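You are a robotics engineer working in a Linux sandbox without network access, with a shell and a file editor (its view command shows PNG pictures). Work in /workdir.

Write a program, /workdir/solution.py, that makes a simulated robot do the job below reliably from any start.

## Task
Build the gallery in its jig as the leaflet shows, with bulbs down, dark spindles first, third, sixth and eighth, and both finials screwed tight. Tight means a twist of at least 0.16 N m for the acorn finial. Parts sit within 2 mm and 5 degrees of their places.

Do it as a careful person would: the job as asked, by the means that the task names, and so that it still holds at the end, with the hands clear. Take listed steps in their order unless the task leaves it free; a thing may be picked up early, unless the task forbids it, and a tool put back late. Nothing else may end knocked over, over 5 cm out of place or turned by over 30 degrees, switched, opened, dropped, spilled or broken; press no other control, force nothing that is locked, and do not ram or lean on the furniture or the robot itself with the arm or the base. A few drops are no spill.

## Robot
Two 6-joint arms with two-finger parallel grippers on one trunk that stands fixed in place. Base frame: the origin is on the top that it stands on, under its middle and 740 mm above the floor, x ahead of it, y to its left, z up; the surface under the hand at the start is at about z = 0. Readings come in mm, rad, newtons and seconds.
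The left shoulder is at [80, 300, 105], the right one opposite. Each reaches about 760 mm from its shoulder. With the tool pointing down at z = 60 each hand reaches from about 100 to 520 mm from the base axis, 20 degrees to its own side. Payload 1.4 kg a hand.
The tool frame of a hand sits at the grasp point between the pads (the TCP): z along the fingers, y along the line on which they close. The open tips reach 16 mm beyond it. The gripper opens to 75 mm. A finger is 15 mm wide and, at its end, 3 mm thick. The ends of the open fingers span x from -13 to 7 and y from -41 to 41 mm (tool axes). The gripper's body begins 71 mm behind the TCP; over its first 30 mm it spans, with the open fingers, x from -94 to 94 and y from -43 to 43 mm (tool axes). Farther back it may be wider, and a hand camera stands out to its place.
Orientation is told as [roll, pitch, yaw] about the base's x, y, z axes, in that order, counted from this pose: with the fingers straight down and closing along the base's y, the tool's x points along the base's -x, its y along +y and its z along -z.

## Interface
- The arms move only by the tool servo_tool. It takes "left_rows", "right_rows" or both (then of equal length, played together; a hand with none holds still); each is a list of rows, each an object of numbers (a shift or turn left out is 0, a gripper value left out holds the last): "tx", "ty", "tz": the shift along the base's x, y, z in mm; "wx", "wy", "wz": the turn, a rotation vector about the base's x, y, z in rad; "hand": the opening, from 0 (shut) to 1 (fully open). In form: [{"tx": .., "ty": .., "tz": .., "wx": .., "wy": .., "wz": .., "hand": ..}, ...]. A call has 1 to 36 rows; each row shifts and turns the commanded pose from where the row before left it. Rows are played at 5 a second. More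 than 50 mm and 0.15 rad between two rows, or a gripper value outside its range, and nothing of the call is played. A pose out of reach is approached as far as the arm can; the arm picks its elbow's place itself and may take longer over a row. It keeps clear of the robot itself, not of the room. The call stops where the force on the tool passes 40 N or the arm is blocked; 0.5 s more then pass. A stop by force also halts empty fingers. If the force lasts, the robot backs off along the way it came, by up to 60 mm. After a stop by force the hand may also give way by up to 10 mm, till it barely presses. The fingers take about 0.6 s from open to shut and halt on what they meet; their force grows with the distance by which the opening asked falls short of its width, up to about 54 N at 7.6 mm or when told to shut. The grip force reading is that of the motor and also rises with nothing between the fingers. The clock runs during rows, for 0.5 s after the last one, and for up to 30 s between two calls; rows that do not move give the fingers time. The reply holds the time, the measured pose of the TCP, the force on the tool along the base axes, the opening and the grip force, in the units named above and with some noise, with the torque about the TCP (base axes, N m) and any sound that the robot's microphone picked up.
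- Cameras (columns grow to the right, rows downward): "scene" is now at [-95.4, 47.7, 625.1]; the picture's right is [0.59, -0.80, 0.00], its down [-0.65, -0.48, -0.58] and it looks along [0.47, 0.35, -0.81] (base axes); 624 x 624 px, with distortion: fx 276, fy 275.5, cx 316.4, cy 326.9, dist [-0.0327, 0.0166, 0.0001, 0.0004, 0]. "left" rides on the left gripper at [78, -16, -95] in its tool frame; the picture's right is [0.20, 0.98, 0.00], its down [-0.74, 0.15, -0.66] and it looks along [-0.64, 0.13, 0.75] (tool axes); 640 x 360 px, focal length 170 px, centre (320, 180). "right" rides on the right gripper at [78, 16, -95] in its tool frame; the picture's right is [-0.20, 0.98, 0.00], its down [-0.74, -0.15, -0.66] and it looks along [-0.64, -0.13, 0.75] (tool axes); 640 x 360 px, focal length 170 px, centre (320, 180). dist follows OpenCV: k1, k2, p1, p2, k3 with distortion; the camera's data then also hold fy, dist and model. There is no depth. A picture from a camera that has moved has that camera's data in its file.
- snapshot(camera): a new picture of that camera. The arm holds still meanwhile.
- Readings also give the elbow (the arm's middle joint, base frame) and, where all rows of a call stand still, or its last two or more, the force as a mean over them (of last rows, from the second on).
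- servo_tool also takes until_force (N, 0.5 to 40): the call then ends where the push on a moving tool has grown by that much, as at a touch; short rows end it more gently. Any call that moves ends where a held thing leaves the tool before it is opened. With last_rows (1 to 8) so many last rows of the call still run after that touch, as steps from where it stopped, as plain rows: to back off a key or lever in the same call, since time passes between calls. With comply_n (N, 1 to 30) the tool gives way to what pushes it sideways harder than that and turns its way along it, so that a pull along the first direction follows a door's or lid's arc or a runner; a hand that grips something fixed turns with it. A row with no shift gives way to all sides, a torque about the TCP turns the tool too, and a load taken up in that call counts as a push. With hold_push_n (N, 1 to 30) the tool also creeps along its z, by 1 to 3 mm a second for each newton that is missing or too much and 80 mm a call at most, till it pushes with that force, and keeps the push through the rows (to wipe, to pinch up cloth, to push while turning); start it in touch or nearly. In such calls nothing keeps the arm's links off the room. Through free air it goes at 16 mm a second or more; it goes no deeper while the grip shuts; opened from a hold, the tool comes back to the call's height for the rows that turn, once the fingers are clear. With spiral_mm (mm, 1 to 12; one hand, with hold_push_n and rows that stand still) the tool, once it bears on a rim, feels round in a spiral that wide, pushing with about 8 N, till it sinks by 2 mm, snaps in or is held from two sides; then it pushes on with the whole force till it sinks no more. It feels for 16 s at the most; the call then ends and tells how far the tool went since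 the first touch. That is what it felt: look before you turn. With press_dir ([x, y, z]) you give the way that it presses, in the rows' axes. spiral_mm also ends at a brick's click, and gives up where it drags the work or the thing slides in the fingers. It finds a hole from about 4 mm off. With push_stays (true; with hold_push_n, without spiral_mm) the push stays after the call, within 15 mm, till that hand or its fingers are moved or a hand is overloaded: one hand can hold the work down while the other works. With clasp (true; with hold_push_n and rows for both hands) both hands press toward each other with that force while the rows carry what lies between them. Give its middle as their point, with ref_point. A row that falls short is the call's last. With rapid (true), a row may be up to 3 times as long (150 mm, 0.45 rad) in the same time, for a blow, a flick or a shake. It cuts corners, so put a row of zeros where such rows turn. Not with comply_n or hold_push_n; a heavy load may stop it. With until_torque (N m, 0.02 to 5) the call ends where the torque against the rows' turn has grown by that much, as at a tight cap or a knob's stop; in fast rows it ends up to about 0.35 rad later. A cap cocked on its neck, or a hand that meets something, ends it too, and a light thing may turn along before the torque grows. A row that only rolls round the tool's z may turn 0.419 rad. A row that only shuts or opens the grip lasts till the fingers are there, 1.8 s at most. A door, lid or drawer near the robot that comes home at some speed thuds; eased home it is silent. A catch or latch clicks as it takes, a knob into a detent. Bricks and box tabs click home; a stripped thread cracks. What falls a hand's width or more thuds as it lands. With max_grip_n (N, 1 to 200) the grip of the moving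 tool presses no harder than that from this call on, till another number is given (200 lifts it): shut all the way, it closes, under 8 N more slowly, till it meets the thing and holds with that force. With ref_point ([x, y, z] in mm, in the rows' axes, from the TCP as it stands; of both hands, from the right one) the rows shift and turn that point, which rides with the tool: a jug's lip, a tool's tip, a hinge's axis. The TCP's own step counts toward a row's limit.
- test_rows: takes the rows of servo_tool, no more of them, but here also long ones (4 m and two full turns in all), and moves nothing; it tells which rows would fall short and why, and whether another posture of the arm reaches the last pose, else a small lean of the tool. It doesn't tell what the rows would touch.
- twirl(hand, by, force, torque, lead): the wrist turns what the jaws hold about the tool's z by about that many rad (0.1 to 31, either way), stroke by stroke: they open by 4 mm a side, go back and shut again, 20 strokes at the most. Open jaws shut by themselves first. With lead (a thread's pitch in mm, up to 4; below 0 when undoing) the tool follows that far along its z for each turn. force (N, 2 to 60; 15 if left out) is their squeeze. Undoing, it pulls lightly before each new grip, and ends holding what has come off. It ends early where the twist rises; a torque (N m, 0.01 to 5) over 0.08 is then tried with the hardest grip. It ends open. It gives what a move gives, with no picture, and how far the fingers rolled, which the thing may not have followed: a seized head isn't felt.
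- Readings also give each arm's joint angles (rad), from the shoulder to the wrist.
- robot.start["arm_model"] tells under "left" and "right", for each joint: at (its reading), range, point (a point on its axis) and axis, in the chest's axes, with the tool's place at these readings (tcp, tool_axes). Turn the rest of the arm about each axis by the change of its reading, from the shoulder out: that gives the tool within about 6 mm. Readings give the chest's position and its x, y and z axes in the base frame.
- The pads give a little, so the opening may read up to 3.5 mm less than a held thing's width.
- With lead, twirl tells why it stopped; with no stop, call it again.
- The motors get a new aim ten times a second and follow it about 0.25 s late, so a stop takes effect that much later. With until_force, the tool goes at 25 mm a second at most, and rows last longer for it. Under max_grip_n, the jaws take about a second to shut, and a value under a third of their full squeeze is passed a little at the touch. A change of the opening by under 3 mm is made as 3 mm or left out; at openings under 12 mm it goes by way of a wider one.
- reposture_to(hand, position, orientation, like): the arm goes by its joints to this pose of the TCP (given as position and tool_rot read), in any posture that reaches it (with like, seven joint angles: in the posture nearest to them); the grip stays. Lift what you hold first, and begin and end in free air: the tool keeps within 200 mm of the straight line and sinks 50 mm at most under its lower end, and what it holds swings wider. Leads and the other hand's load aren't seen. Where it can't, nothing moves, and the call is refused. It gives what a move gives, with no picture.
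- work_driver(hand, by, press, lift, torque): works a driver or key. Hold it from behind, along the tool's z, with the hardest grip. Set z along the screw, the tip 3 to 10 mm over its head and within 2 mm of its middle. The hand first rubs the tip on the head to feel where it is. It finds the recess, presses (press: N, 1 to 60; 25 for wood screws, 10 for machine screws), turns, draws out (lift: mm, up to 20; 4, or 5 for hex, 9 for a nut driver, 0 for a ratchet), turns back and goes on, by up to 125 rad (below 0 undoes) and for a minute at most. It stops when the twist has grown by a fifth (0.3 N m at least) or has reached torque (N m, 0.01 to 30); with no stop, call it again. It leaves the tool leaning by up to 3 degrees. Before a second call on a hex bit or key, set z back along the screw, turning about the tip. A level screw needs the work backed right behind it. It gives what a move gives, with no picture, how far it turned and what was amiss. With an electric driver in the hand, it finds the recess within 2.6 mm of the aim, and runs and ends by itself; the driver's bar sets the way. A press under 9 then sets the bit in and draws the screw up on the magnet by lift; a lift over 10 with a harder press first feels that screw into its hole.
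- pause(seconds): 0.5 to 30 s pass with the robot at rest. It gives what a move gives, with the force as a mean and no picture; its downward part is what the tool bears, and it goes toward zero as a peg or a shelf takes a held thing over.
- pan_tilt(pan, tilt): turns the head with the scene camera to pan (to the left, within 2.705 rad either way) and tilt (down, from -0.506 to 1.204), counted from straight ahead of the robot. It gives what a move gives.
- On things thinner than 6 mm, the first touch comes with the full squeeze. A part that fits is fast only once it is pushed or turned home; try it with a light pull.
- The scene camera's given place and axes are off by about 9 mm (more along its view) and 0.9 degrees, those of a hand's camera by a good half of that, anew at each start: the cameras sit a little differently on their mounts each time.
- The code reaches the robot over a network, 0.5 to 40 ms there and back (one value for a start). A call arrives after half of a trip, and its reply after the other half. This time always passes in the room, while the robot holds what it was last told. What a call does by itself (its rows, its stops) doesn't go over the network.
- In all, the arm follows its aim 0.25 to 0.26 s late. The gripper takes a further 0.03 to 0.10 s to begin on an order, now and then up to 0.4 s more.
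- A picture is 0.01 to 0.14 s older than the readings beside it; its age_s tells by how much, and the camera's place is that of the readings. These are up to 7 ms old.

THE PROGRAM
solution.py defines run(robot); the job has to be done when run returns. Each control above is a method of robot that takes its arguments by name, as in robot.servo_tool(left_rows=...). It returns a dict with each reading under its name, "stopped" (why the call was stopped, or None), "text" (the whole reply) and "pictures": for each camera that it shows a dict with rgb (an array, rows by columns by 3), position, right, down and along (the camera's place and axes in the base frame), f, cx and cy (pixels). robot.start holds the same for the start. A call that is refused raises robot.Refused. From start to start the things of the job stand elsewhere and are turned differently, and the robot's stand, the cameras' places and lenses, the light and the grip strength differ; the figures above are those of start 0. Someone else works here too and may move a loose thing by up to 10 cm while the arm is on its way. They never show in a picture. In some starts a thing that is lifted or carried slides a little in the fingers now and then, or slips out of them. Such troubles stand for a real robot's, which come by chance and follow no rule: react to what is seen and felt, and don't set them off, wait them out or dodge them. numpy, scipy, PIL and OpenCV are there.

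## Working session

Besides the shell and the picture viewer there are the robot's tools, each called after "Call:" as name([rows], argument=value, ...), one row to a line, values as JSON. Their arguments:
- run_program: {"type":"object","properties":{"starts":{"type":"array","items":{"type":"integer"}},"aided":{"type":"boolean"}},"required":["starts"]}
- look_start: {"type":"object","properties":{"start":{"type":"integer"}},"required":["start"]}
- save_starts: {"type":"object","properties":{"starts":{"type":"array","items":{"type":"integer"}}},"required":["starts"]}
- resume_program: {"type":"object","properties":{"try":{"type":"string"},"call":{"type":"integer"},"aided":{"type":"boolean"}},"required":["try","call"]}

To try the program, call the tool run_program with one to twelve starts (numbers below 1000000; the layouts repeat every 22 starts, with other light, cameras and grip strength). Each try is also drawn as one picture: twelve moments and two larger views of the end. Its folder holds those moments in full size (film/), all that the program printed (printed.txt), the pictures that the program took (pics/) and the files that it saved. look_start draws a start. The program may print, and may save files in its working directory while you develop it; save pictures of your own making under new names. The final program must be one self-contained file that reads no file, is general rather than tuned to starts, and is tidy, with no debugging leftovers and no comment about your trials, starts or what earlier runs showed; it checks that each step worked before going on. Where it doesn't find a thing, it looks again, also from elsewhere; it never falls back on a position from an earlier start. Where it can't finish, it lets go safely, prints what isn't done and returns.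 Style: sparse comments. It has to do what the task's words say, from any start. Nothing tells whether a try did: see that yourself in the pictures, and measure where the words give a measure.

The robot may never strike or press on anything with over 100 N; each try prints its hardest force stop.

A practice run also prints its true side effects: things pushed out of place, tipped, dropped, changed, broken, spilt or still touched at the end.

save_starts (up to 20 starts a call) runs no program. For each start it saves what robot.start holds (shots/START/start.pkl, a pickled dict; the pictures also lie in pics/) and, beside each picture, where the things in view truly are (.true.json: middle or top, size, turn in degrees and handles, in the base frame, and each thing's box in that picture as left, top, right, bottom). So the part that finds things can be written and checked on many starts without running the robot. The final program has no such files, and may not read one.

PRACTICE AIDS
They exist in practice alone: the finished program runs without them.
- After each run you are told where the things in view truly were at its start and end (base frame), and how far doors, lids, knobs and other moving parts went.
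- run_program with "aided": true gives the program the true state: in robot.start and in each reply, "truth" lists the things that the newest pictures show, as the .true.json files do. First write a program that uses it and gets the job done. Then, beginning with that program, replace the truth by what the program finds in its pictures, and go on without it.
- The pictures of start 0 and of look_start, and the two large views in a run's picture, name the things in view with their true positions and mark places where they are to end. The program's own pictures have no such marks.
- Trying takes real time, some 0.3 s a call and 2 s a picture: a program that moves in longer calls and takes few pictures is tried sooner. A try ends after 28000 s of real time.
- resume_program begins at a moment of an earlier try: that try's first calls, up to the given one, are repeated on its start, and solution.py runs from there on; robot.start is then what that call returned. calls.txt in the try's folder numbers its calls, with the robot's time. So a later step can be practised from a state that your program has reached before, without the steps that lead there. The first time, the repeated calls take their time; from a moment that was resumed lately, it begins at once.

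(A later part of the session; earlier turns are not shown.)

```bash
            for _, T, _ in search(thing.kind, [view], self.known(), on_table, self.world.rng)[:1]:
                self.world.put(thing, T, doubt(18, 0.2, 0.001, 0.025))

    def locate(self, thing):
        """Finds a thing anew: near where it was last seen, else all over the table and with either arm."""
        arm, spot = self.active, thing.last_seen
        if spot is not None:
            spot = np.r_[spot[:2], 20]
            if self.find(arm, thing, self.peek(arm, spot, (-1, -0.3, 0.3, 1), 190), around(spot, 170)):
                return
        for arm in (arm, *(other for other in self.arms if other is not arm and arm.held is None), arm):
            self.use(arm)
            if self.find(arm, thing, self.sweep(arm)):
                return
        raise Trouble(f'the {thing.kind} is not to be found')

    def trace(self, base):
        """Finds a jig or a stand anew, with all that sits on it."""
        world, old = self.world, base.T
        before, riders = world.remember(), [(t, inv(old) @ t.T) for t in self.known(base) if t.base is base]
        base.lose()
        for rider, _ in riders:
            rider.T = None
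        try:
            self.locate(base)
        finally:
            if base.T is None:
                base.T = old
            if base.T[:3, 0] @ old[:3, 0] < 0:
                base.T = base.T @ flat(0, 0, 0, np.pi)
            for rider, local in riders:
                world.put(rider, base.T @ local, doubt(0.7, 0.3, 0.01, 0.005), on=rider.on)


E
sed -i 's/        before, riders = world.remember(), \[/        riders = [/' src/h_scout.py
cat > src/i_hands.py <<'E'
# ---------------------------------------------------------------- taking and fitting

HOVER = 14


class Seat:
    """A place on a thing or on the table. What is put there first meets it by entry higher up, at the touch points."""

    def __init__(self, on, local, entry=0.0, touch=(0,)):
        self.on, self.local, self.entry, self.touch = on, local, entry, np.outer(touch, X)

    @property
    def T(self):
        return self.local if self.on is None else self.on.T @ self.local

    def misfit(self, thing):
        """How far a thing is beside and above this seat, and by how much it leans."""
        here = inv(self.T) @ thing.place
        points = carry(here, self.touch * np.sign(here[0, 0])) - self.touch
        return norm(points[:, :2]).max(), points[:, 2].max(), lean(here)

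    def holds(self, thing):
        return thing.T is not None and thing.arm is None and (np.abs(self.misfit(thing)) < (2, 1.6, 0.08)).all()


def rise_over(thing, H):
    """How far the fingers have to rise from the grasp H to clear the thing."""
    near = carry(thing.place, thing.shape.cloud)
    near = near[norm((near - H[:3, 3])[:, :2]) < 50]
    return (near[:, 2].max() - carry(H, FINGER_TIP)[:, 2].min() + 8) / approach(H)[2]


def to_take(arm, room, thing, grip):
    """The cost of taking a thing with this grip, and the symmetry that goes with it. None where it can't be done."""
    poses = thing.T @ SYMMETRIES[thing.kind] @ grip.T
    rise = max(rise_over(thing, poses[poses[:, 2, 2].argmin()]), thing.sunk + HOVER)
    found = stance_for(arm, room, poses, grip.width + WIDE, (0, min(rise / 2, 15), rise))
    return found and (found[0], SYMMETRIES[thing.kind][found[1]])


def to_fit(arm, room, kind, seat, grasp, width):
    top = seat.entry + HOVER
    found = stance_for(arm, room, seat.T @ TURNS[kind] @ grasp, width + AJAR, (0, 15, top / 2, top), seat.T[:3, 3] + Z * seat.entry)
    return found and (found[0], TURNS[kind][found[1]])


def cheapest(options, count=1):
    return dict(sorted(options.items(), key=lambda item: item[1][0])[:count])


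class Hands(Scout):
    """Takes things and puts them into their seats."""

    def takes(self, thing, ways, stand_in=None):
        """Those of the ways (arm, grip) in which a thing can be taken, with the cost added."""
        rooms = {arm: self.room(arm, thing, more=[stand_in or thing]) for arm in self.arms}
        found = {(arm, grip): to_take(arm, rooms[arm], stand_in or thing, grip) for arm, grip in ways}
        return {way: (ways[way][0] + take[0], take[1]) for way, take in found.items() if take}

    def fits(self, thing, seat, ways):
        rooms = {arm: self.room(arm, thing) for arm in self.arms}
        found = {(arm, grip): to_fit(arm, rooms[arm], thing.kind, seat, grip.T, grip.width) for arm, grip in ways}
        return {way: (ways[way][0] + fit[0], ways[way][1]) for way, fit in found.items() if fit}

    def stops(self, thing):
        """Free places where a thing can be put down for a while."""
        known, kind = self.known(thing), thing.kind
        room, spots = self.room(self.active, thing), []
        ring = np.array([turn(Z * a)[:, 0] for a in np.arange(12) * np.pi / 6])
        for arm, bearing, radius in product(self.arms, np.arange(-1.2, 1.7, 0.15), (260, 310, 360, 410)):
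            spot = base_of(arm.side) + turn(Z * bearing * arm.side)[:, 0] * radius
            patch = spot + np.vstack([ring * 25, ring * 50])
            heights = level(known, patch)
            if np.ptp(heights) == 0 and heights[0] < JIG_TOP and on_table(spot + ring * 90).all():
                spot[2] = heights[0]
                free = min(room.clearance(spot + ring * r + Z * r * 0.6, 0, r * 0.55) / r for r in (12, 30, 60, 100, 150))
                spots.append((abs(radius - 330) / 400 + norm(spot - thing.middle) / 1500 - 4 * free, spot))
        chosen = []
        for _, spot in sorted(spots, key=lambda s: s[0]):
            if len(chosen) < 5 and all(norm(spot - other) > 90 for other in chosen):
                chosen.append(spot)
        rests = [(rest, 12 if lean(rest) > 0.8 else 1) for rest in RESTS[kind][kind == 'spindle':2]] if kind in SMALL else [(pose(), 12)]
        seats = [Seat(None, flat(*spot, 2 * np.pi * k / count) @ rest) for spot in chosen for rest, count in rests for k in range(count)]
        if kind == 'spindle':
            seats += [seat for stand in known if stand.kind == 'stand' for seat in rack(stand)]
        return [seat for seat in seats if room.clearance(carry(shifted(seat.T, Z * (seat.entry + 6)), thing.shape.cloud)) > 4]

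    def plan(self, thing, seat):
        """Arm, grip, symmetry and where to go: to the seat, or else to a stop where the thing can be taken anew."""
        ways = {(arm, grip): (grip.cost + 1.5 * (arm is not self.active), None) for arm in self.arms for grip in GRIPS[thing.kind]}
        options = []
        for limit in (1.5, np.inf):
            takes = self.takes(thing, {way: known for way, known in ways.items() if known[0] < limit})
            options = [(cost, *way, S, seat) for way, (cost, S) in self.fits(thing, seat, takes).items()]
            if any(option[0] < 4 for option in options):
                break
        if takes and not any(option[0] < 10 for option in options):
            takes, onward = cheapest(takes, 10), cheapest(self.fits(thing, seat, ways), 24)
            for stop in self.stops(thing):
                for way, (cost, S) in cheapest(self.fits(thing, stop, takes)).items():
                    stand_in = Thing(thing.kind)
                    stand_in.T = stop.T
                    rest = min([again for again, _ in self.takes(thing, onward, stand_in).values()], default=50)
                    options.append((0.5 * cost + rest + 3, *way, S, stop))
        if not options:
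            raise Trouble(f'there is no grasp for the {thing.kind}')
        return min(options, key=lambda option: option[0])[1:]

    def confirm(self, arm, thing):
        """Looks whether a thing is still where it is believed to be."""
        base = thing.base
        if base is thing and thing.kind not in LEVELS:
            self.world.loosen(thing, doubt(1.5, 0, 0, 0.005))
        self.look(arm)
        if base.kind in LEVELS and rating((t.match, t.share) for t in self.known() if t.base is base) < GONE:
            self.trace(base)
            raise Trouble(f'the {base.kind} had been moved')
        if thing.kind in GRIPS and arm.held is None and thing.match < GONE:
            thing.lose()
            raise Trouble(f'the {thing.kind} is not where it was')

    def take(self, arm, thing, grip, S):
        def over(height):
            H = thing.T @ S @ grip.T
            H = shifted(H, approach(H) * height)
            return arm.eased(H, H[:3, 3])

        rise = rise_over(thing, over(0))
        headroom = carry(thing.T, thing.shape.cloud)[:, 2].max() + 25 - over(rise)[2, 3]
        if headroom > 30:
            self.travel(arm, arm.true(raised(arm.aim(over(rise)), arm.side, headroom))[0], grip.width + WIDE)
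            self.confirm(arm, thing)
        self.travel(arm, over(rise), grip.width + WIDE)
        self.confirm(arm, thing)
        if norm(gap(arm.tool, over(rise))[:3]) > 2.5:
            arm.go(over(rise))
        arm.steer(over(4), step=10)
        self.confirm(arm, thing)
        for _ in range(3):
            miss = arm.steer(over(0))
            if miss is None or norm(miss[:3]) < 0.9:
                break
        ideal, before, lift = inv(grip.T), arm.tool, max(thing.sunk + HOVER, 20)
        arm.grip(0)
        if abs(arm.width - grip.width + 1.2) > 3:
            arm.grip(grip.width + WIDE)
            arm.go(over(rise))
            thing.lose()
            raise Trouble(f'the fingers have missed the {thing.kind}')
        T = nudged(ideal, gap(ideal, inv(before) @ thing.T @ S) * [1, 0, 1, 0, 1, 0])
        self.world.put(thing, T, np.diag(np.array([0.7, 0.4, 0.6, 0.01, 0.012, 0.01]) ** 2), arm=arm)
        arm.held, arm.hold, thing.sunk = thing, grip, 0
        H = shifted(arm.tool, Z * lift)
        arm.go(arm.eased(H, H[:3, 3]), step=8)

    def slacken(self, thing, mm, rad):
        """Allows for a held thing having slid, mostly downward, and swung between the pads."""
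        M, down = lever(thing.T[:3, 3] - Z * 9), thing.arm.tool[2, :3] * [1, 0, 1]
        cov = np.diag(np.array([mm / 3, mm / 20, mm / 3, rad / 8, rad, rad / 8]) ** 2)
        cov[:3, :3] += np.outer(down, down) * mm ** 2
        self.world.loosen(thing, M @ cov @ M.T)

    def regard(self, arm):
        """Looks at the thing in the hand. Returns whether it has slid there."""
        world, thing, view = self.world, arm.held, arm.snapshot()
        before, trials = world.remember(), []
        for mm, rad, handicap in ((0.3, 0.01, 0), (4, 0.12, 0.05), (9, 0.4, 0.08)):
            if not trials or trials[-1][0] < (0.93 if mm < 5 else 0.7):
                world.recall(before)
                self.slacken(thing, mm, rad)
                self.study(view)
                trials.append((thing.match - handicap, handicap > 0, world.remember()))
        _, slid, memory = max(trials, key=lambda trial: trial[0])
        world.recall(memory)
        return slid

    def fit(self, arm, seat):
        """Brings the held thing to a seat, feels it in, presses it home and lets go."""
        thing, grip = arm.held, arm.hold

        def over(height, aside=np.zeros(3)):
            T = shifted(seat.T @ S, Z * height + aside)
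            return arm.eased(T @ inv(thing.T), T[:3, 3])

        def height():
            return carry(thing.place, thing.shape.middle)[2] - carry(seat.T, thing.shape.middle)[2]

        def press(to, aside):
            arm.go(nudged(over(to, aside), arm.allowance), step=2.5)
            return height() - to

        for _ in range(3):
            found = to_fit(arm, self.room(arm), thing.kind, seat, inv(thing.T), grip.width)
            if not found:
                raise Trouble(f'the {thing.kind} is held badly')
            S = found[1]
            self.travel(arm, over(seat.entry + HOVER))
            if not self.regard(arm):
                break
        if seat.on is not None and rating((t.match, t.share) for t in self.known() if t.base is seat.on.base) < GONE:
            self.confirm(arm, seat.on)
        aside = np.zeros(3)
        for attempt in range(12 if seat.entry else 0):
            aside = spiral(attempt - 1) * 0.55
            arm.steer(over(seat.entry + 4.5, aside), step=5)
            self.regard(arm)
            for _ in range(5):
                arm.steer(over(seat.entry + 2, aside))
                if norm((carry(thing.place, seat.touch) - carry(seat.T @ S, seat.touch) - aside)[:, :2]).max() < 0.7:
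                    break
            if press(seat.entry - 4, aside) < 1.4:
                break
            self.slacken(thing, 0.6, 0.02)
        else:
            if seat.entry:
                arm.go(over(seat.entry + HOVER), step=5)
                raise Trouble(f'the {thing.kind} does not go in')
            arm.steer(over(3), step=5)
        snags, home = 0, -3.5 if seat.entry else -1.5
        while snags < 8:
            goal = max(height() - 6, home)
            short = press(goal, aside)
            if goal == home and height() < 1:
                break
            if short > 2.5:
                snags += 1
                aside = spiral(snags) * 0.7
                press(height() + 3, aside)
        left = height()
        press(max(left + 1.5, -0.5), aside)
        self.let_go(arm, seat, S, left)

    def let_go(self, arm, seat, S, left):
        thing, H = arm.held, arm.tool
        H, arm.held = shifted(H, approach(H) * rise_over(thing, H)), None
        tilt, yaw = (0.02, 1e-4) if thing.kind in SMALL else (0.004, 0.004)
        cov = doubt(0.5, 1.5 + max(left, 0) / 2, tilt, yaw) if seat.entry else resting(thing.shape, seat.T, 2)
        self.world.put(thing, seat.T @ S, cov, on=seat.on)
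        thing.sunk = seat.entry
        arm.grip(arm.hold.width + AJAR)
        arm.go(arm.eased(H, H[:3, 3]), step=10)
        self.look(arm)
        if seat.entry and not (thing.match > SEEN and seat.holds(thing)):
            self.peek(arm, thing.middle, [0])
        if not seat.entry or thing.match < GONE:
            thing.lose()

    def set_down(self, arm):
        """Puts the held thing down at the best stop."""
        thing, room = arm.held, self.room(arm)
        found = [(to_fit(arm, room, thing.kind, stop, inv(thing.T), arm.hold.width), stop) for stop in self.stops(thing)]
        found = [(fit[0] + 3 * lean(stop.T), stop) for fit, stop in found if fit]
        if not found:
            raise Trouble(f'there is no place to put the {thing.kind} down')
        self.fit(arm, min(found, key=lambda item: item[0])[1])

    def install(self, thing, seat):
        """Brings a thing into its seat, in as many goes as it takes."""
        failures = 0
        while not seat.holds(thing):
            try:
                if thing.T is None:
                    self.locate(thing)
                elif thing.arm is None:
                    arm, grip, S, target = self.plan(thing, seat)
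                    self.use(arm)
                    self.take(arm, thing, grip, S)
                    self.fit(arm, target)
                    failures += 1
                elif failures % 2:
                    self.fit(thing.arm, seat)
                else:
                    self.set_down(thing.arm)
            except Trouble as trouble:
                print('trouble:', trouble)
                failures += 1
                if failures > 10:
                    raise
            if failures > 12:
                raise Trouble(f'the {thing.kind} does not stay in its place')


def spiral(k):
    return turn(Z * k * 2.4)[:, 0] * np.sqrt(k + 1) * (k > 0)


def rack(stand):
    return [Seat(stand, flat(x, y, RACK_TOP - TENON), TENON) for x, y in RACK_HOLES]


E
cat > src/j_builder.py <<'E'
# ---------------------------------------------------------------- the job

DARK_PLACES = (0, 2, 5, 7)
THREAD, PITCH, TIGHT = 6.0, 1.0, 0.28
NOTCH = 0.15


class Builder(Hands):
    """Builds the gallery in the leaflet's order."""

    def survey(self):
        world, (left, right) = self.world, self.arms
        for arm in self.arms:
            arm.follow([raised(arm.q, arm.side, 40)])
        right.follow([joints(stance(right.side, *PARK['right']), right.side)])
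        views, left.ready = self.sweep(left), True
        self.jig, stand = self.new('jig'), self.new('stand')
        self.find_from_above([self.jig, stand])
        sights = [world.review(view, self.known() + [None]) for view in views]
        for thing in (self.jig, stand):
            if rating(seen[thing] for seen in sights if thing in seen) < SEEN and not self.find(left, thing, views):
                self.locate(thing)
        self.spindles = [self.new('spindle') for _ in RACK_HOLES]
        for spindle, seat in zip(self.spindles, rack(stand)):
            world.put(spindle, seat.T, doubt(0.7, 0.3, 0.02, 1e-4), on=stand)
            spindle.sunk = seat.entry
        for view in views:
            world.review(view, self.spindles)
        shades = self.shades(views)
        self.find(left, self.new('leaflet'), views)
        self.foot, self.top, board = self.new('foot rail'), self.new('top rail'), self.new('board')
        self.posts, self.finials = [self.new('post') for _ in RODS], [self.new('finial') for _ in RODS]
        for thing in (self.foot, self.top, board, *self.posts, *self.finials):
            if not self.find(left, thing, views) and thing is not board:
                self.locate(thing)
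        if shades is None:
            shades = self.shades(self.peek(self.active, stand.middle, (-0.8, 0, 0.8), 170))
        if shades is None:
            raise Trouble('dark and pale spindles cannot be told apart')
        self.dark, self.pale = shades

    def shades(self, views):
        """The dark and the pale spindles, or None where the views leave that open."""
        light = np.array([tone(views, carry(spindle.T, Z * 55))[0] for spindle in self.spindles])
        order, count = np.argsort(light), len(DARK_PLACES)
        if light.min() > 0 and light[order[count]] > 1.2 * light[order[count - 1]]:
            return [self.spindles[k] for k in order[:count]], [self.spindles[k] for k in order[count:]]
        return None

    def sweep_for(self, finial, seat):
        """Arm, grip and the azimuths of the longest clockwise stroke that can be made on a finial."""
        best, angles = (0,), np.arange(3 * np.pi, -np.pi, -NOTCH)
        for arm, grip in product(self.arms, GRIPS['finial'][:len(STEEP)]):
            room, stroke, last = self.room(arm, finial), [], None
            for angle in angles:
                H = seat.T @ flat(0, 0, 0, angle) @ grip.T
                q, up = arm.aim(H), arm.aim(shifted(H, Z * 10))
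                if min(leeway(q), leeway(up)) < 0.07 or q[2] < 0.7 or room.hand_clearance(H, arm.side, grip.width + WIDE) < 1:
                    stroke = []
                    continue
                stroke, last = [*stroke, angle] if stroke and np.abs(q - last).max() < 0.5 else [angle], q
                merit = (len(stroke) - 3) / (1 + grip.cost + (arm is not self.active))
                if merit > best[0]:
                    best = merit, arm, grip, stroke
        if len(best) == 1:
            raise Trouble('the finial is out of reach for screwing')
        return best[1:]

    def screw(self, finial, seat):
        """Turns a finial down stroke by stroke, until the twist has grown by TIGHT over that of the free thread."""
        arm, grip, stroke = self.sweep_for(finial, seat)
        self.use(arm)

        def at(angle, lift=0.0):
            H = seat.T @ flat(0, 0, max(seat.misfit(finial)[1], 0) + lift, angle) @ grip.T
            return arm.eased(H, H[:3, 3])

        def swing_through(angles, lift=0.0, **options):
            return arm.play([chain(arm.aim(at(angle, lift)), arm.side)[0] for angle in angles], **options)

        rise, ajar = rise_over(finial, at(stroke[0])), grip.width + WIDE - 2
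        self.travel(arm, at(stroke[0], rise), ajar)
        self.confirm(arm, finial)
        arm.go(at(stroke[0]), step=8)
        free, excess, turned, most = [], 0.0, 0.0, (seat.misfit(finial)[1] / PITCH + 3) * 2 * np.pi
        while excess < TIGHT and turned < most:
            self.look(arm)
            arm.go(at(stroke[0]))
            arm.grip(0)
            angle, twists, wary = stroke[0], [], excess > 0.06
            while angle > stroke[-1] + 0.03 and (excess < TIGHT or not twists):
                near = seat.misfit(finial)[1] < 1.5
                step = min(0.1 if wary or excess > 0.06 else 0.25 if near else 0.42, angle - stroke[-1])
                count = int(step / 0.142) + 1
                finial.T = shifted(finial.T, -Z * min(step / 2 / np.pi * PITCH, max(seat.misfit(finial)[1], 0)))
                if not swing_through(angle - step * np.arange(1, count + 1) / count, -0.7):
                    break
                angle, turned = angle - step, turned + step
                twist = arm.torque[2] + np.cross(arm.tool[:3, 3] - seat.T[:3, 3], arm.force)[2] / 1000
                before = [m for a, m in free if abs(a - angle) < 0.3] or [m for _, m in free + twists] or [0.1]
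                excess = twist - np.median(before)
                twists.append((angle, twist))
                print(f'   screw {turned:.2f} az {angle:.2f} twist {twist:.3f} excess {excess:.3f} z {seat.misfit(finial)[1]:.2f}', arm.force, arm.width)
            free += twists if excess < 0.06 else []
            arm.grip(ajar)
            self.world.loosen(finial, doubt(0.2, 0.4, 0.005, 0))
            if excess < TIGHT:
                swing_through(np.linspace(angle, stroke[0], int((stroke[0] - angle) / 0.14) + 2)[1:])
        self.look(arm)
        arm.go(at(angle, rise), step=10)
        self.look(arm)
        return excess >= TIGHT and seat.holds(finial)

    def fasten(self, finial, seat):
        perch = Seat(seat.on, seat.local @ pose(Z * THREAD), seat.entry - THREAD)
        for _ in range(4):
            if finial.T is None or finial.on is not seat.on:
                self.install(finial, perch)
            try:
                if self.screw(finial, seat):
                    return
            except Trouble as trouble:
                print('trouble:', trouble)
        raise Trouble('the finial does not get tight')

    def nearest(self, things, point):
        return min(things, key=lambda t: np.inf if t.T is None else norm(t.middle - point))

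    def steps(self):
        """Name, parts to choose from and seat of each step."""
        foot, rim = self.foot, FOOT_HIGH + POST_HIGH
        yield 'foot rail', [foot], Seat(self.jig, flat(0, 0, JIG_TOP), 9, RODS)
        ends = carry(foot.T, np.outer(RODS, X))
        way = 1 if norm(ends[0] - base_of(self.active.side)) > norm(ends[1] - base_of(self.active.side)) else -1
        for k in range(len(HOLES))[::way]:
            yield f'spindle {k + 1}', self.dark if k in DARK_PLACES else self.pale, Seat(foot, flat(HOLES[k], 0, FOOT_HIGH - TENON), TENON)
        for k, x in enumerate(RODS):
            yield f'post {k + 1}', self.posts, Seat(foot, flat(x, 0, FOOT_HIGH), ROD_HIGH - FOOT_HIGH)
        yield 'top rail', [self.top], Seat(foot, flat(0, 0, rim), ROD_HIGH - rim, RODS)
        for k, x in enumerate(RODS):
            yield f'finial {k + 1}', self.finials, Seat(foot, flat(x, 0, rim + TOP_HIGH), ROD_HIGH - rim - TOP_HIGH)

    def build(self):
        self.done = getattr(self, 'done', {})
        for name, parts, seat in self.steps():
            if name in self.done:
                continue
            used = [thing for thing, _ in self.done.values()]
            thing = self.nearest([t for t in parts if t not in used], base_of(self.active.side))
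            if thing.kind == 'finial':
                self.fasten(thing, seat)
            else:
                self.install(thing, seat)
            self.done[name] = thing, seat
            checkpoint(self, name)


E
cat > dev/exp_base.py <<'E'
LOG=open("log.txt","w",buffering=1); _print=print
def print(*a,file=None,**k): _print(*a,file=LOG,**k)
class Spy:
    def __init__(s,robot): s._r=robot; s.start=robot.start; s.Refused=robot.Refused; s.n=0; s.truth=robot.start.get('truth'); s.t=0
    def __getattr__(s,name):
        if name.startswith('_'): raise AttributeError(name)
        f=getattr(s._r,name)
        def call(**k):
            r=f(**k); s.n+=1; s.t=r.get('time',s.t)
            if 'truth' in r: s.truth=r['truth']
            if r.get('stopped'): print('  [%d] stopped:'%s.n,r['stopped'])
            for l in r['text'].split('\n'):
                if l and not l.startswith(('left_','right_','time','chest','head pan','left joints allow','right joints allow','stopped','picture','left picture','right picture')) and name!='snapshot': print('  [%d]'%s.n,l[:300])
            return r
        return call
class Pk(pickle.Pickler):
    def persistent_id(s,o):
        if isinstance(o,Spy): return ('spy',)
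        if isinstance(o,View): return ('none',)
        if isinstance(o,Shape):
            for k,v in SHAPES.items():
                if v is o: return ('shape',k)
        if isinstance(o,type) and globals().get(o.__name__) is o and o.__module__==Spy.__module__: return ('cls',o.__name__)
class Up(pickle.Unpickler):
    def persistent_load(s,p): return s.spy if p[0]=='spy' else None if p[0]=='none' else SHAPES[p[1]] if p[0]=='shape' else globals()[p[1]]
def save(job,name):
    with open(name.replace(' ','_')+'.pkl','wb') as f: Pk(f).dump((job.robot.n,job))
    print('CHECKPOINT',name,'call',job.robot.n,'t %.0f'%job.robot.t)
checkpoint=save
def restore(robot,path):
    u=Up(open(path,'rb')); u.spy=Spy(robot); u.spy.n,job=u.load()
    for a in job.arms:
        if robot is not None and a.name+'_position' in robot.start: a.read(robot.start)
    return job
NL=[0,None]; _study=Scout.study; MR=np.array([1,1,1,1e3,1e3,1e3])
def dev_study(s,v):
    a=v.arm; C0=a.camera()[0]; h0=a.held and a.held.T; _study(s,v); again=NL[1] is v; NL[0]+=not again; NL[1]=v
    print('  %s %d [%d] t%.0f'%('also' if again else 'look',NL[0],s.robot.n,s.robot.t),(gap(C0,v.T)*MR).round(1),' '.join('%s%s%.0f'%('*'*(t is a.held),t.kind[:2],t.match*100) for t in s.world.things if t.share>.05),'' if a.held is None else (gap(h0,a.held.T)*MR).round(1))
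    if not again: cv2.imwrite('ov%03d.jpg'%NL[0],overlay(v,s.world)[...,::-1])
    return v
Scout.study=dev_study
_pick=Scout.pick_out
def dev_pick(s,t,views,wanted):
    t0=time.process_time(); r=_pick(s,t,views,wanted)
    print('PICK',t.kind,'none' if t.T is None else '%s axis %s lean %.0f rating %.2f'%(t.middle.round(),t.T[:3,2 if t.kind in SMALL else 0],np.degrees(lean(t.T)),rating(r.values())),' '.join('%.0f'%(100*m) for m,_ in r.values()),'%.1fs'%(time.process_time()-t0)); return r
Scout.pick_out=dev_pick
_plan=Hands.plan
def dev_plan(s,t,seat):
    t0=time.process_time(); a,g,S,to=r=_plan(s,t,seat); H=t.T@S@g.T
    print('PLAN',t.kind,t.middle.round(),'lean %.0f'%np.degrees(lean(t.T)),a.name,'tilt %.0f cost %.1f'%(np.degrees(g.tilt),g.cost),'z',H[:3,2],'yz %.2f'%H[2,1],'direct' if to is seat else 'STOP %s %s'%(to.T[:3,3].round(),to.T[:3,2]),'%.1fs'%(time.process_time()-t0)); return r
Hands.plan=dev_plan
_go=Arm.go
def dev_go(a,T,step=15,**k):
    r=_go(a,T,step,**k)
    if step==2.5: print('    press [%d] to z %.1f miss'%(a.robot.n,T[2,3]),(gap(T,a.tool)*MR).round(1),'F',a.force.round(),'w',a.width)
    return r
Arm.go=dev_go
_let=Hands.let_go
def dev_let(s,a,seat,S,left):
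    t=a.held; _let(s,a,seat,S,left); print('LETGO',t.kind,'left %.1f'%left,'lost' if t.T is None else np.round(seat.misfit(t),2),'match %.2f'%t.match)
Hands.let_go=dev_let
_sw=Builder.sweep_for
def dev_sw(s,f,seat):
    a,g,st=r=_sw(s,f,seat); print('STROKE',a.name,'tilt %.0f span %.2f'%(np.degrees(g.tilt),st[0]-st[-1])); return r
Builder.sweep_for=dev_sw
def timed(f):
    def g(*a,**k):
        t=time.process_time(); r=f(*a,**k); t=time.process_time()-t
        if t>1.5: print('   slow',f.__name__,'%.1f'%t)
        return r
    return g
route=timed(route)
def get(job,kind): return [t for t in job.world.things if t.kind==kind]
def tell(job,word):
    for t in job.robot.truth or []:
        if word in t['name']: print('   truth',t['name'],t['centre'],t.get('yaw'),t.get('tilt'))
def say(a,tag): print('  ',tag,'tool',a.tool[:3,3],'lag',gap(a.sent,a.reading)[:3],'F',a.force,'M',a.torque,'w',a.width,a.reply[a.name+'_grasp_force'])
E
cat > dev/full.py <<'E'
RESUME=None
def run(robot):
    if RESUME: J=restore(robot,RESUME)
    else:
        J=Builder(Spy(robot)); J.survey(); save(J,'survey')
    try: J.build()
    except Trouble as e:
        import traceback; traceback.print_exc(file=LOG); _print('FAILED',e)
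    J.park(J.active)
    _print('done',len(J.done),'t',J.robot.t)
E
cat > dev/mock.py <<'E'
import sys,json,glob; sys.path.insert(0,'/workdir/dev')
def layout(st):
    T={}
    for k in (st%22,st%22+22):
      for f in glob.glob(f'/workdir/shots/{k}/pics/*.true.json'):
        J=json.load(open(f))
        for t in (J if isinstance(J,list) else J['things']):
            if 'yaw' in t: T[(t['name'],round(t['centre'][0]/30),round(t['centre'][1]/30))]=t
    return list(T.values())
class Mock:
    class Refused(Exception): pass
    def __init__(s,st):
        d=pickle.load(open(f'/workdir/shots/{st}/start.pkl','rb')); s.truth=layout(st); s.t=0; s.w={'left':75.,'right':75.}; s.T={}; s.stop=0; s.mz=0
        for h in s.w:
            r,p,y=d[h+'_tool_rot']; s.T[h]=pose(d[h+'_position'],turn(Z*y)@turn(Y*p)@turn(X*r)@DOWN)
        s.start=s.reply(); s.start['pictures']=d['pictures']
    def reply(s):
        from scipy.spatial.transform import Rotation as Ro
        r=dict(stopped=None,text='',time=s.t,truth=s.truth)
        for h in s.w:
            r.update({h+'_position':s.T[h][:3,3].tolist(),h+'_tool_rot':Ro.from_matrix(s.T[h][:3,:3]@DOWN).as_euler('xyz').tolist(),h+'_grip_width':s.w[h],h+'_ft_force':[0,0,0],h+'_wrist_torque':[0,0,max(0,s.mz-6*2*np.pi)*.8],h+'_grasp_force':0})
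        return r
    def servo_tool(s,left_rows=None,right_rows=None,**k):
        for h,rows in(('left',left_rows),('right',right_rows)):
            for r in rows or []:
                d=np.array([r.get(x,0) for x in('tx','ty','tz','wx','wy','wz')]); assert norm(d[:3])<=50 and (norm(d[3:])<=.15 or k.get('rapid')),d
                s.T[h]=nudged(s.T[h],d); s.t+=.2; q=joints(s.T[h],1 if h=='left' else -1)
                if leeway(q)<-.02: print('MOCK out of reach',h,q)
                if 'hand' in r: s.w[h]=r['hand']*75 if r['hand']>0 else s.stop
                if s.w[h]==s.stop: s.mz-=d[5]
        s.t+=.5; return s.reply()
def mockify():
    Arm.snapshot=lambda a: None
    def study(s,v):
        NL[0]+=1
        for t in s.world.things: t.match=t.share=1
    Scout.study=study; take=Hands.take; screw=Builder.screw; lose=Thing.lose
    def tk(s,arm,thing,grip,*a,**k): s.robot._r.stop=grip.width-1; return take(s,arm,thing,grip,*a,**k)
    def sc(s,*a): s.robot._r.mz=0; return screw(s,*a)
    def ls(t): t.was=t.place; lose(t)
    def loc(s,t):
        T=t.was
        if t.kind=='finial' and lean(T)>1: T=flat(*t.last_seen[:2],level(s.known(),t.last_seen[None])[0],heading(T[:3,2]))@RESTS['finial'][2]
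        s.world.put(t,T,doubt(1,1,.01,.01))
    Hands.take=tk; Builder.screw=sc; Thing.lose=ls; Scout.locate=loc
def mock_job(st,turn_by=0):
    m=Mock(st); J=Builder(Spy(m)); w=J.world; L,R=J.arms; L.ready=R.ready=True
    for a in J.arms: a.follow([raised(a.q,a.side,40)])
    R.follow([joints(stance(-1,*PARK['right']),-1)])
    seen=[]
    def add(kind,T,**k):
        if any(kind==a and norm(b-T[:3,3])<20 for a,b in seen): return
        seen.append((kind,T[:3,3])); t=J.new(kind); w.put(t,T,doubt(1,1,.01,.01),**k); return t
    for kind,T,n in from_truth(m.truth):
        if kind!='spindle': add(kind,T)
    J.jig=get(J,'jig')[0]
    for t in m.truth:
        if t['tilt']>3:
            kind='post' if 'post' in t['name'] else 'finial'; x,y,z=t['centre']; out=heading(np.array([x-60,y-300]))
            yaw=np.radians(LYING.get((st%22,round(x/100)),np.degrees(out)))+turn_by
            add(kind,flat(x,y,0,yaw)@RESTS[kind][1+(t['tilt']>100)] if t['tilt']>60 else flat(x,y,z,yaw)@spin(Y*np.radians(t['tilt']))@pose(-14*Z))
        if 'leaflet' in t['name']: add('leaflet',flat(*t['centre'][:2],0,np.radians(t['yaw']))@pose(-29*Y))
    if not get(J,'leaflet'): add('leaflet',flat(J.jig.T[0,3]+260,J.jig.T[1,3],0,-np.pi/2))
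    sp=[t for t in m.truth if 'spindle' in t['name']]; P=np.array([t['centre'] for t in sp]); J.spindles,J.dark,J.pale=[],[],[]
    if not get(J,'stand'): add('stand',flat(P[:,0].min()+100,P[:,1].min(),0))
    for t in sp:
        o=add('spindle',flat(*t['centre'][:2],12),on=get(J,'stand')[0])
        if o: o.sunk=9; (J.dark if 'dark' in t['name'] else J.pale).append(o)
    J.foot,J.top,J.posts,J.finials=get(J,'foot rail')[0],get(J,'top rail')[0],get(J,'post'),get(J,'finial')
    return J
LYING={(0,4):-21,(1,3):90,(2,6):-25,(2,3):99,(7,4):-9,(7,3):86,(7,1):100}
if __name__=='__main__':
    import os; os.makedirs('/tmp/mock',exist_ok=True); os.chdir('/tmp/mock')
    exec(open('/workdir/solution.py').read()); mockify()
    def checkpoint(*a): pass
    def print(*a,**k):
        if not str(a[0]).startswith(('   ','LETGO')): _print(*a,flush=True)
    for st in sys.argv[1:]:
        print('=====',st); J=mock_job(int(st)); print([len(x) for x in (J.dark,J.pale,J.posts,J.finials)])
        try: J.build()
        except Exception as e:
            import traceback; _print(traceback.format_exc()[-600:])
        print('time %.0f'%J.robot.t,'calls',J.robot.n,'looks',NL[0]); NL[0]=0
E
python dev/build.py devlib.py exp_base.py full.py; time python dev/mock.py 0 2>&1 | cut -c1-180
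```

```text
===== 0
[4, 4, 2, 2]
PLAN foot rail [235. 550.  62.] lean 0 left tilt 0 cost 0.0 z [ 0.  0. -1.] yz 0.00 direct 0.0s
PLAN spindle [130.  80.  51.] lean 0 left tilt 20 cost 0.2 z [ 0.09 -0.33 -0.94] yz 0.00 direct 0.1s
PLAN spindle [132.   5.  51.] lean 0 left tilt 10 cost 0.0 z [ 0.04 -0.17 -0.98] yz 0.00 direct 0.1s
PLAN spindle [185.  81.  51.] lean 0 left tilt 10 cost 0.0 z [ 0.09 -0.15 -0.98] yz 0.00 direct 0.1s
PLAN spindle [187.   6.  51.] lean 0 left tilt 10 cost 0.0 z [ 0.09 -0.15 -0.98] yz 0.00 direct 0.1s
PLAN spindle [242.   7.  51.] lean 0 left tilt 10 cost 0.0 z [ 0.09 -0.15 -0.98] yz 0.00 direct 0.1s
PLAN spindle [240.  82.  51.] lean 0 left tilt 10 cost 0.0 z [ 0.12 -0.12 -0.98] yz 0.00 direct 0.1s
PLAN spindle [297.   8.  51.] lean 0 left tilt 10 cost 0.0 z [ 0.12 -0.12 -0.98] yz 0.00 direct 0.1s
PLAN spindle [295.  83.  51.] lean 0 left tilt 20 cost 0.2 z [ 0.24 -0.24 -0.94] yz 0.00 direct 0.2s
PLAN post [185. 735.  39.] lean 0 left tilt 20 cost 0.2 z [ 0.08  0.33 -0.94] yz 0.00 direct 0.1s
PLAN post [130. 781.  39.] lean 0 left tilt 20 cost 0.2 z [ 0.01  0.34 -0.94] yz 0.00 direct 0.1s
PLAN top rail [301. 618.  17.] lean 0 left tilt 0 cost 0.0 z [ 0.  0. -1.] yz 0.00 direct 0.0s
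PLAN finial [353. 769.  25.] lean 0 left tilt 30 cost 0.4 z [ 0.31  0.39 -0.87] yz 0.00 direct 0.0s
STROKE left tilt 0 span 3.60
PLAN finial [430. 756.  14.] lean 90 left tilt -100 cost 4.5 z [ 0.25  0.18 -0.95] yz -0.26 STOP [ 25. 559.  14.] [1. 0. 0.] 1.7s
PLAN finial [ 43. 559.  12.] lean 109 left tilt 70 cost 2.8 z [-0.64  0.   -0.77] yz 0.00 direct 0.2s
STROKE left tilt 0 span 4.05
time 831 calls 617 looks 102
real	0m9.055s
user	0m9.125s
sys	0m0.037s
```

```bash
cd /workdir; export OMP_NUM_THREADS=1; (python dev/mock.py 1 2 3 4 5 6 7 8 9 10 11 > /tmp/m1.txt 2>&1 &  python dev/mock.py 12 13 14 15 16 17 18 19 20 21 > /tmp/m2.txt 2>&1; wait); cat /tmp/m1.txt /tmp/m2.txt | grep -vE "lean 0 left tilt (-10|0|10|20|30) cost 0.*direct|^\[4, 4, 2, 2\]|STROKE left tilt 0" | cut -c1-150
```

```text
===== 1
PLAN post [346. 820.  12.] lean 90 left tilt -60 cost 3.3 z [ 0.    0.5  -0.87] yz 0.00 direct 0.1s
PLAN finial [483. 766.  25.] lean 0 left tilt 40 cost 0.7 z [ 0.45  0.46 -0.77] yz 0.00 direct 0.0s
STROKE left tilt 10 span 3.15
time 815 calls 616 looks 100
===== 2
[4, 4, 2, 1]
PLAN spindle [ 275. -225.   51.] lean 0 left tilt 50 cost 1.0 z [ 0.2  -0.74 -0.64] yz 0.00 direct 0.0s
PLAN spindle [ 330. -225.   51.] lean 0 left tilt 40 cost 0.7 z [ 0.32 -0.56 -0.77] yz 0.00 direct 0.0s
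PLAN spindle [ 385. -226.   51.] lean 0 left tilt 50 cost 1.0 z [ 0.38 -0.66 -0.64] yz 0.00 direct 0.0s
PLAN spindle [ 386. -151.   51.] lean 0 left tilt 40 cost 0.7 z [ 0.32 -0.56 -0.77] yz 0.00 direct 0.0s
PLAN spindle [ 440. -226.   51.] lean 0 left tilt 50 cost 1.0 z [ 0.38 -0.66 -0.64] yz 0.00 direct 0.0s
PLAN spindle [ 441. -151.   51.] lean 0 left tilt 40 cost 0.7 z [ 0.45 -0.45 -0.77] yz 0.00 direct 0.0s
PLAN post [310. 575.  12.] lean 90 left tilt -50 cost 1.4 z [-0.1   0.64 -0.77] yz 0.00 STOP [ 89. 709.   0.] [0. 0. 1.] 2.5s
PLAN post [ 89. 709.  30.] lean 0 left tilt 40 cost 0.7 z [ 0.    0.64 -0.77] yz 0.00 direct 0.1s
PLAN finial [586. 518.  12.] lean 109 left tilt 130 cost 4.5 z [ 0.41  0.03 -0.91] yz 0.24 STOP [ 49. 609.  14.] [-1.  0.  0.] 1.7s
PLAN finial [ 32. 609.  12.] lean 109 left tilt 70 cost 2.8 z [ 0.64 -0.   -0.77] yz 0.00 direct 0.1s
Traceback (most recent call last):
  File "/workdir/dev/mock.py", line 80, in <module>
    try: J.build()
         ~~~~~~~^^
  File "<string>", line 1811, in build
  File "<string>", line 1789, in nearest
ValueError: min() iterable argument is empty

time 601 calls 456 looks 87
===== 3
time 799 calls 600 looks 98
===== 4
PLAN post [138. 676.  12.] lean 90 left tilt -50 cost 1.4 z [ 0.13  0.63 -0.77] yz 0.00 direct 0.1s
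PLAN finial [455. 774.  25.] lean 0 left tilt 40 cost 0.7 z [ 0.47  0.44 -0.77] yz 0.00 direct 0.0s
STROKE left tilt 10 span 3.15
time 814 calls 616 looks 100
===== 5
time 804 calls 601 looks 98
===== 6
PLAN finial [529. 744.  14.] lean 90 left tilt 140 cost 4.5 z [ 0.56  0.53 -0.64] yz 0.00 STOP [ 68. 609.  14.] [1. 0. 0.] 0.5s
PLAN finial [ 86. 609.  12.] lean 109 left tilt 70 cost 2.8 z [-0.64  0.   -0.77] yz 0.00 direct 0.1s
STROKE left tilt 10 span 3.15
time 837 calls 632 looks 104
===== 7
PLAN post [102. 831.  12.] lean 90 left tilt -70 cost 2.0 z [-0.06  0.34 -0.94] yz 0.00 direct 0.1s
PLAN finial [433. 727.  12.] lean 109 left tilt -130 cost 3.0 z [ 0.35 -0.05 -0.94] yz 0.00 STOP [ 18. 659.  14.] [1. 0. 0.] 1.7s
PLAN finial [ 35. 659.  12.] lean 109 left tilt 70 cost 2.8 z [-0.64  0.   -0.77] yz 0.00 direct 0.2s
PLAN finial [327. 823.  12.] lean 109 left tilt 140 cost 4.5 z [ 0.04  0.51 -0.86] yz 0.00 STOP [ 27. 552.  14.] [0.87 0.5  0.  ] 0.9s
PLAN finial [ 43. 561.  12.] lean 109 left tilt 70 cost 2.8 z [-0.55 -0.32 -0.77] yz 0.00 direct 0.1s
time 867 calls 639 looks 106
===== 8
PLAN post [439. 786.  39.] lean 0 left tilt 40 cost 0.7 z [ 0.34  0.55 -0.77] yz 0.00 direct 0.2s
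PLAN finial [488. 745.  25.] lean 0 left tilt 40 cost 0.7 z [ 0.49  0.41 -0.77] yz 0.00 direct 0.0s
STROKE left tilt 10 span 3.15
time 810 calls 613 looks 100
===== 9
time 803 calls 602 looks 98
===== 10
PLAN post [129. 681.  12.] lean 90 left tilt -50 cost 1.4 z [ 0.11  0.63 -0.77] yz 0.00 direct 0.1s
PLAN finial [488. 749.  25.] lean 0 left tilt 40 cost 0.7 z [ 0.39  0.51 -0.77] yz 0.00 direct 0.0s
STROKE left tilt 10 span 3.15
time 814 calls 615 looks 100
===== 11
STROKE left tilt 10 span 2.55
STROKE left tilt 20 span 2.10
time 829 calls 658 looks 111
===== 12
PLAN spindle [ 232. -214.   51.] lean 0 left tilt 40 cost 0.7 z [ 0.17 -0.62 -0.77] yz 0.00 direct 0.0s
PLAN spindle [ 287. -214.   51.] lean 0 left tilt 40 cost 0.7 z [ 0.17 -0.62 -0.77] yz 0.00 direct 0.0s
PLAN spindle [ 342. -214.   51.] lean 0 left tilt 40 cost 0.7 z [ 0.32 -0.56 -0.77] yz 0.00 direct 0.0s
PLAN spindle [ 397. -215.   51.] lean 0 left tilt 50 cost 1.0 z [ 0.38 -0.66 -0.64] yz 0.00 direct 0.0s
STROKE left tilt 30 span 2.25
time 807 calls 624 looks 103
===== 13
PLAN finial [490. 764.  25.] lean 0 left tilt 50 cost 1.0 z [ 0.48  0.6  -0.64] yz 0.00 direct 0.0s
STROKE left tilt 10 span 3.15
time 808 calls 614 looks 100
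===== 14
PLAN post [491. 787.  39.] lean 0 left tilt 50 cost 1.0 z [ 0.57  0.51 -0.64] yz 0.00 direct 0.2s
PLAN finial [490. 724.  25.] lean 0 left tilt 40 cost 0.7 z [ 0.46  0.45 -0.77] yz 0.00 direct 0.0s
STROKE left tilt 10 span 3.15
time 807 calls 613 looks 100
===== 15
time 803 calls 601 looks 98
===== 16
PLAN finial [415. 762.  22.] lean 26 left tilt 60 cost 2.4 z [ 0.34  0.44 -0.83] yz 0.00 direct 0.1s
time 803 calls 602 looks 98
===== 17
PLAN spindle [ 288. -242.   51.] lean 0 left tilt 50 cost 1.0 z [-0.   -0.77 -0.64] yz 0.00 direct 0.0s
PLAN spindle [ 343. -239.   51.] lean 0 left tilt 40 cost 0.7 z [ 0.32 -0.56 -0.77] yz 0.00 direct 0.0s
PLAN spindle [ 398. -237.   51.] lean 0 left tilt 50 cost 1.0 z [ 0.38 -0.66 -0.64] yz 0.00 direct 0.0s
PLAN spindle [ 394. -162.   51.] lean 0 left tilt 40 cost 0.7 z [ 0.32 -0.56 -0.77] yz 0.00 direct 0.0s
PLAN spindle [ 453. -234.   51.] lean 0 right tilt 30 cost 0.4 z [ 0.48  0.13 -0.87] yz 0.00 direct 0.2s
PLAN spindle [ 449. -159.   51.] lean 0 right tilt 30 cost 0.4 z [ 0.48  0.13 -0.87] yz 0.00 direct 0.1s
PLAN post [210. 523.  39.] lean 0 left tilt 40 cost 0.7 z [ 0.4   0.5  -0.77] yz 0.00 direct 0.1s
STROKE left tilt 40 span 1.95
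time 822 calls 638 looks 107
===== 18
PLAN post [432. 603.  12.] lean 90 left tilt 110 cost 2.0 z [ 0.27  0.22 -0.94] yz 0.00 STOP [ 69. 559.  12.] [-1.  0.  0.] 2.9s
PLAN post [ 39. 559.  12.] lean 90 left tilt 50 cost 1.0 z [-0.64 -0.   -0.77] yz -0.00 direct 0.3s
time 830 calls 616 looks 102
===== 19
time 805 calls 602 looks 98
===== 20
PLAN finial [392. 814.  14.] lean 90 left tilt 130 cost 3.0 z [ 0.35  0.54 -0.77] yz 0.00 STOP [ 53. 559.  14.] [-1.  0.  0.] 0.9s
PLAN finial [ 36. 559.  12.] lean 109 left tilt 70 cost 2.8 z [ 0.64 -0.   -0.77] yz 0.00 direct 0.2s
time 833 calls 619 looks 102
===== 21
PLAN finial [452. 782.  25.] lean 0 left tilt 40 cost 0.7 z [ 0.42  0.49 -0.77] yz 0.00 direct 0.0s
STROKE left tilt 10 span 3.15
time 805 calls 611 looks 100
```

Call:
run_program(starts=[47,44])

```text
start 47: the program ran to its end; ended at 616 s after 305 calls; force stops 0; side effects: none; picture: runs/025_start47/film.png
truly, at the start (base frame, mm): gallery jig middle [235.0, 330.0, 18.0], turned -90.0 degrees; gallery foot rail middle [235.0, 550.0, 62.0], turned 0.0 degrees; gallery top rail middle [235.0, 625.0, 17.0], turned 0.0 degrees; end post middle [106.0, 746.0, 39.0], turned -26.0 degrees; end post middle [205.0, 762.0, 39.0], turned -96.0 degrees; dark spindle middle [148.0, 89.0, 51.0], turned -90.0 degrees; dark spindle middle [203.0, 88.0, 51.0], turned -90.0 degrees; dark spindle middle [258.0, 88.0, 51.0], turned -90.0 degrees; dark spindle middle [313.0, 88.0, 51.0], turned -90.0 degrees; pale spindle middle [147.0, 14.0, 51.0], turned -90.0 degrees; pale spindle middle [202.0, 13.0, 51.0], turned -90.0 degrees; pale spindle middle [257.0, 13.0, 51.0], turned -90.0 degrees; pale spindle middle [312.0, 13.0, 51.0], turned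 -90.0 degrees; acorn finial middle [349.0, 750.0, 25.0], turned -46.0 degrees; acorn finial middle [388.0, 677.0, 25.0], turned 133.0 degrees; gallery leaflet middle [525.0, 330.0, 133.0], turned -90.0 degrees
truly, at the end (base frame, mm): gallery jig middle [235.0, 330.0, 18.0], turned -90.0 degrees; gallery foot rail middle [235.0, 330.0, 79.0], turned 90.0 degrees; gallery top rail middle [235.0, 625.0, 17.0], turned 0.0 degrees; end post middle [106.0, 746.0, 39.0], turned -27.0 degrees; end post middle [205.0, 762.0, 39.0], turned -96.0 degrees; dark spindle middle [94.0, 433.0, 8.0], turned -162.0 degrees; dark spindle middle [203.0, 88.0, 51.0], turned -90.0 degrees; dark spindle middle [258.0, 88.0, 51.0], turned -90.0 degrees; dark spindle middle [313.0, 88.0, 51.0], turned -90.0 degrees; pale spindle middle [147.0, 14.0, 51.0], turned -90.0 degrees; pale spindle middle [202.0, 13.0, 51.0], turned -90.0 degrees; pale spindle middle [257.0, 13.0, 51.0], turned -90.0 degrees; pale spindle middle [312.0, 13.0, 51.0], turned -90.0 degrees; acorn finial middle [349.0, 750.0, 25.0], turned -46.0 degrees; acorn finial middle [388.0, 677.0, 25.0], turned 133.0 degrees; left gallery parts board middle [235.0, 645.0, 5.0], turned -90.0 degrees
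truly, parts that move: vice jaw slides from 0 (shut) to 80 (open) mm: -0 at the start, -0 to -0 on the way, -0 at the end; vice screw bar turns from 0 (shut) to 200 (open) degrees: -0 at the start, -0 to -0 on the way, -0 at the end
FAILED the arm was stopped on its way
done 1 t 616.1

start 44: the program ran to its end; ended at 1624 s after 1358 calls; force stops 0; side effects: none; picture: runs/025_start44/film.png
truly, at the start (base frame, mm): gallery jig middle [235.0, 330.0, 18.0], turned -90.0 degrees; gallery foot rail middle [235.0, 550.0, 62.0], turned 0.0 degrees; gallery top rail middle [301.0, 618.0, 17.0], turned -172.0 degrees; end post middle [130.0, 781.0, 39.0], turned 89.0 degrees; end post middle [185.0, 735.0, 39.0], turned -179.0 degrees; dark spindle middle [130.0, 80.0, 51.0], turned -89.0 degrees; dark spindle middle [185.0, 81.0, 51.0], turned -89.0 degrees; dark spindle middle [240.0, 82.0, 51.0], turned -89.0 degrees; dark spindle middle [295.0, 83.0, 51.0], turned -89.0 degrees; pale spindle middle [132.0, 5.0, 51.0], turned -89.0 degrees; pale spindle middle [187.0, 6.0, 51.0], turned -89.0 degrees; pale spindle middle [242.0, 7.0, 51.0], turned -89.0 degrees; pale spindle middle [297.0, 8.0, 51.0], turned -89.0 degrees; acorn finial middle [353.0, 769.0, 25.0], turned 81.0 degrees; acorn finial middle [428.0, 757.0, 14.0], turned 68.0 degrees; gallery leaflet middle [525.0, 330.0, 133.0], turned -90.0 degrees
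truly, at the end (base frame, mm): gallery jig middle [235.0, 330.0, 18.0], turned -90.0 degrees; gallery foot rail middle [235.0, 330.0, 79.0], turned 90.0 degrees; gallery top rail middle [235.0, 330.0, 114.0], turned -90.0 degrees; end post middle [235.0, 458.0, 76.0], turned 80.0 degrees; end post middle [235.0, 203.0, 76.0], turned 52.0 degrees; dark spindle middle [235.0, 372.0, 76.0], turned -29.0 degrees; dark spindle middle [235.0, 288.0, 76.0], turned -45.0 degrees; dark spindle middle [235.0, 232.0, 76.0], turned -59.0 degrees; pale spindle middle [235.0, 344.0, 76.0], turned -26.0 degrees; pale spindle middle [235.0, 316.0, 76.0], turned -24.0 degrees; pale spindle middle [235.0, 260.0, 76.0], turned -43.0 degrees; acorn finial middle [235.0, 203.0, 138.0], turned -161.0 degrees; acorn finial middle [235.0, 457.0, 138.0], turned -17.0 degrees; left gallery parts board middle [235.0, 645.0, 5.0], turned -90.0 degrees; vice jaw middle [33.0, -530.0, 210.0], slid to -0.0 (shut 0.0, open 80.0); vice screw bar middle [-42.0, -530.0, 186.0], turned to -0.0 degrees (shut 0.0, open 200.0)
truly, parts that move: vice screw bar turns from 0 (shut) to 200 (open) degrees: -0 at the start, -0 to -0 on the way, -0 at the end; vice jaw slides from 0 (shut) to 80 (open) mm: -0 at the start, -0 to -0 on the way, -0 at the end
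done 14 t 1624.3
```

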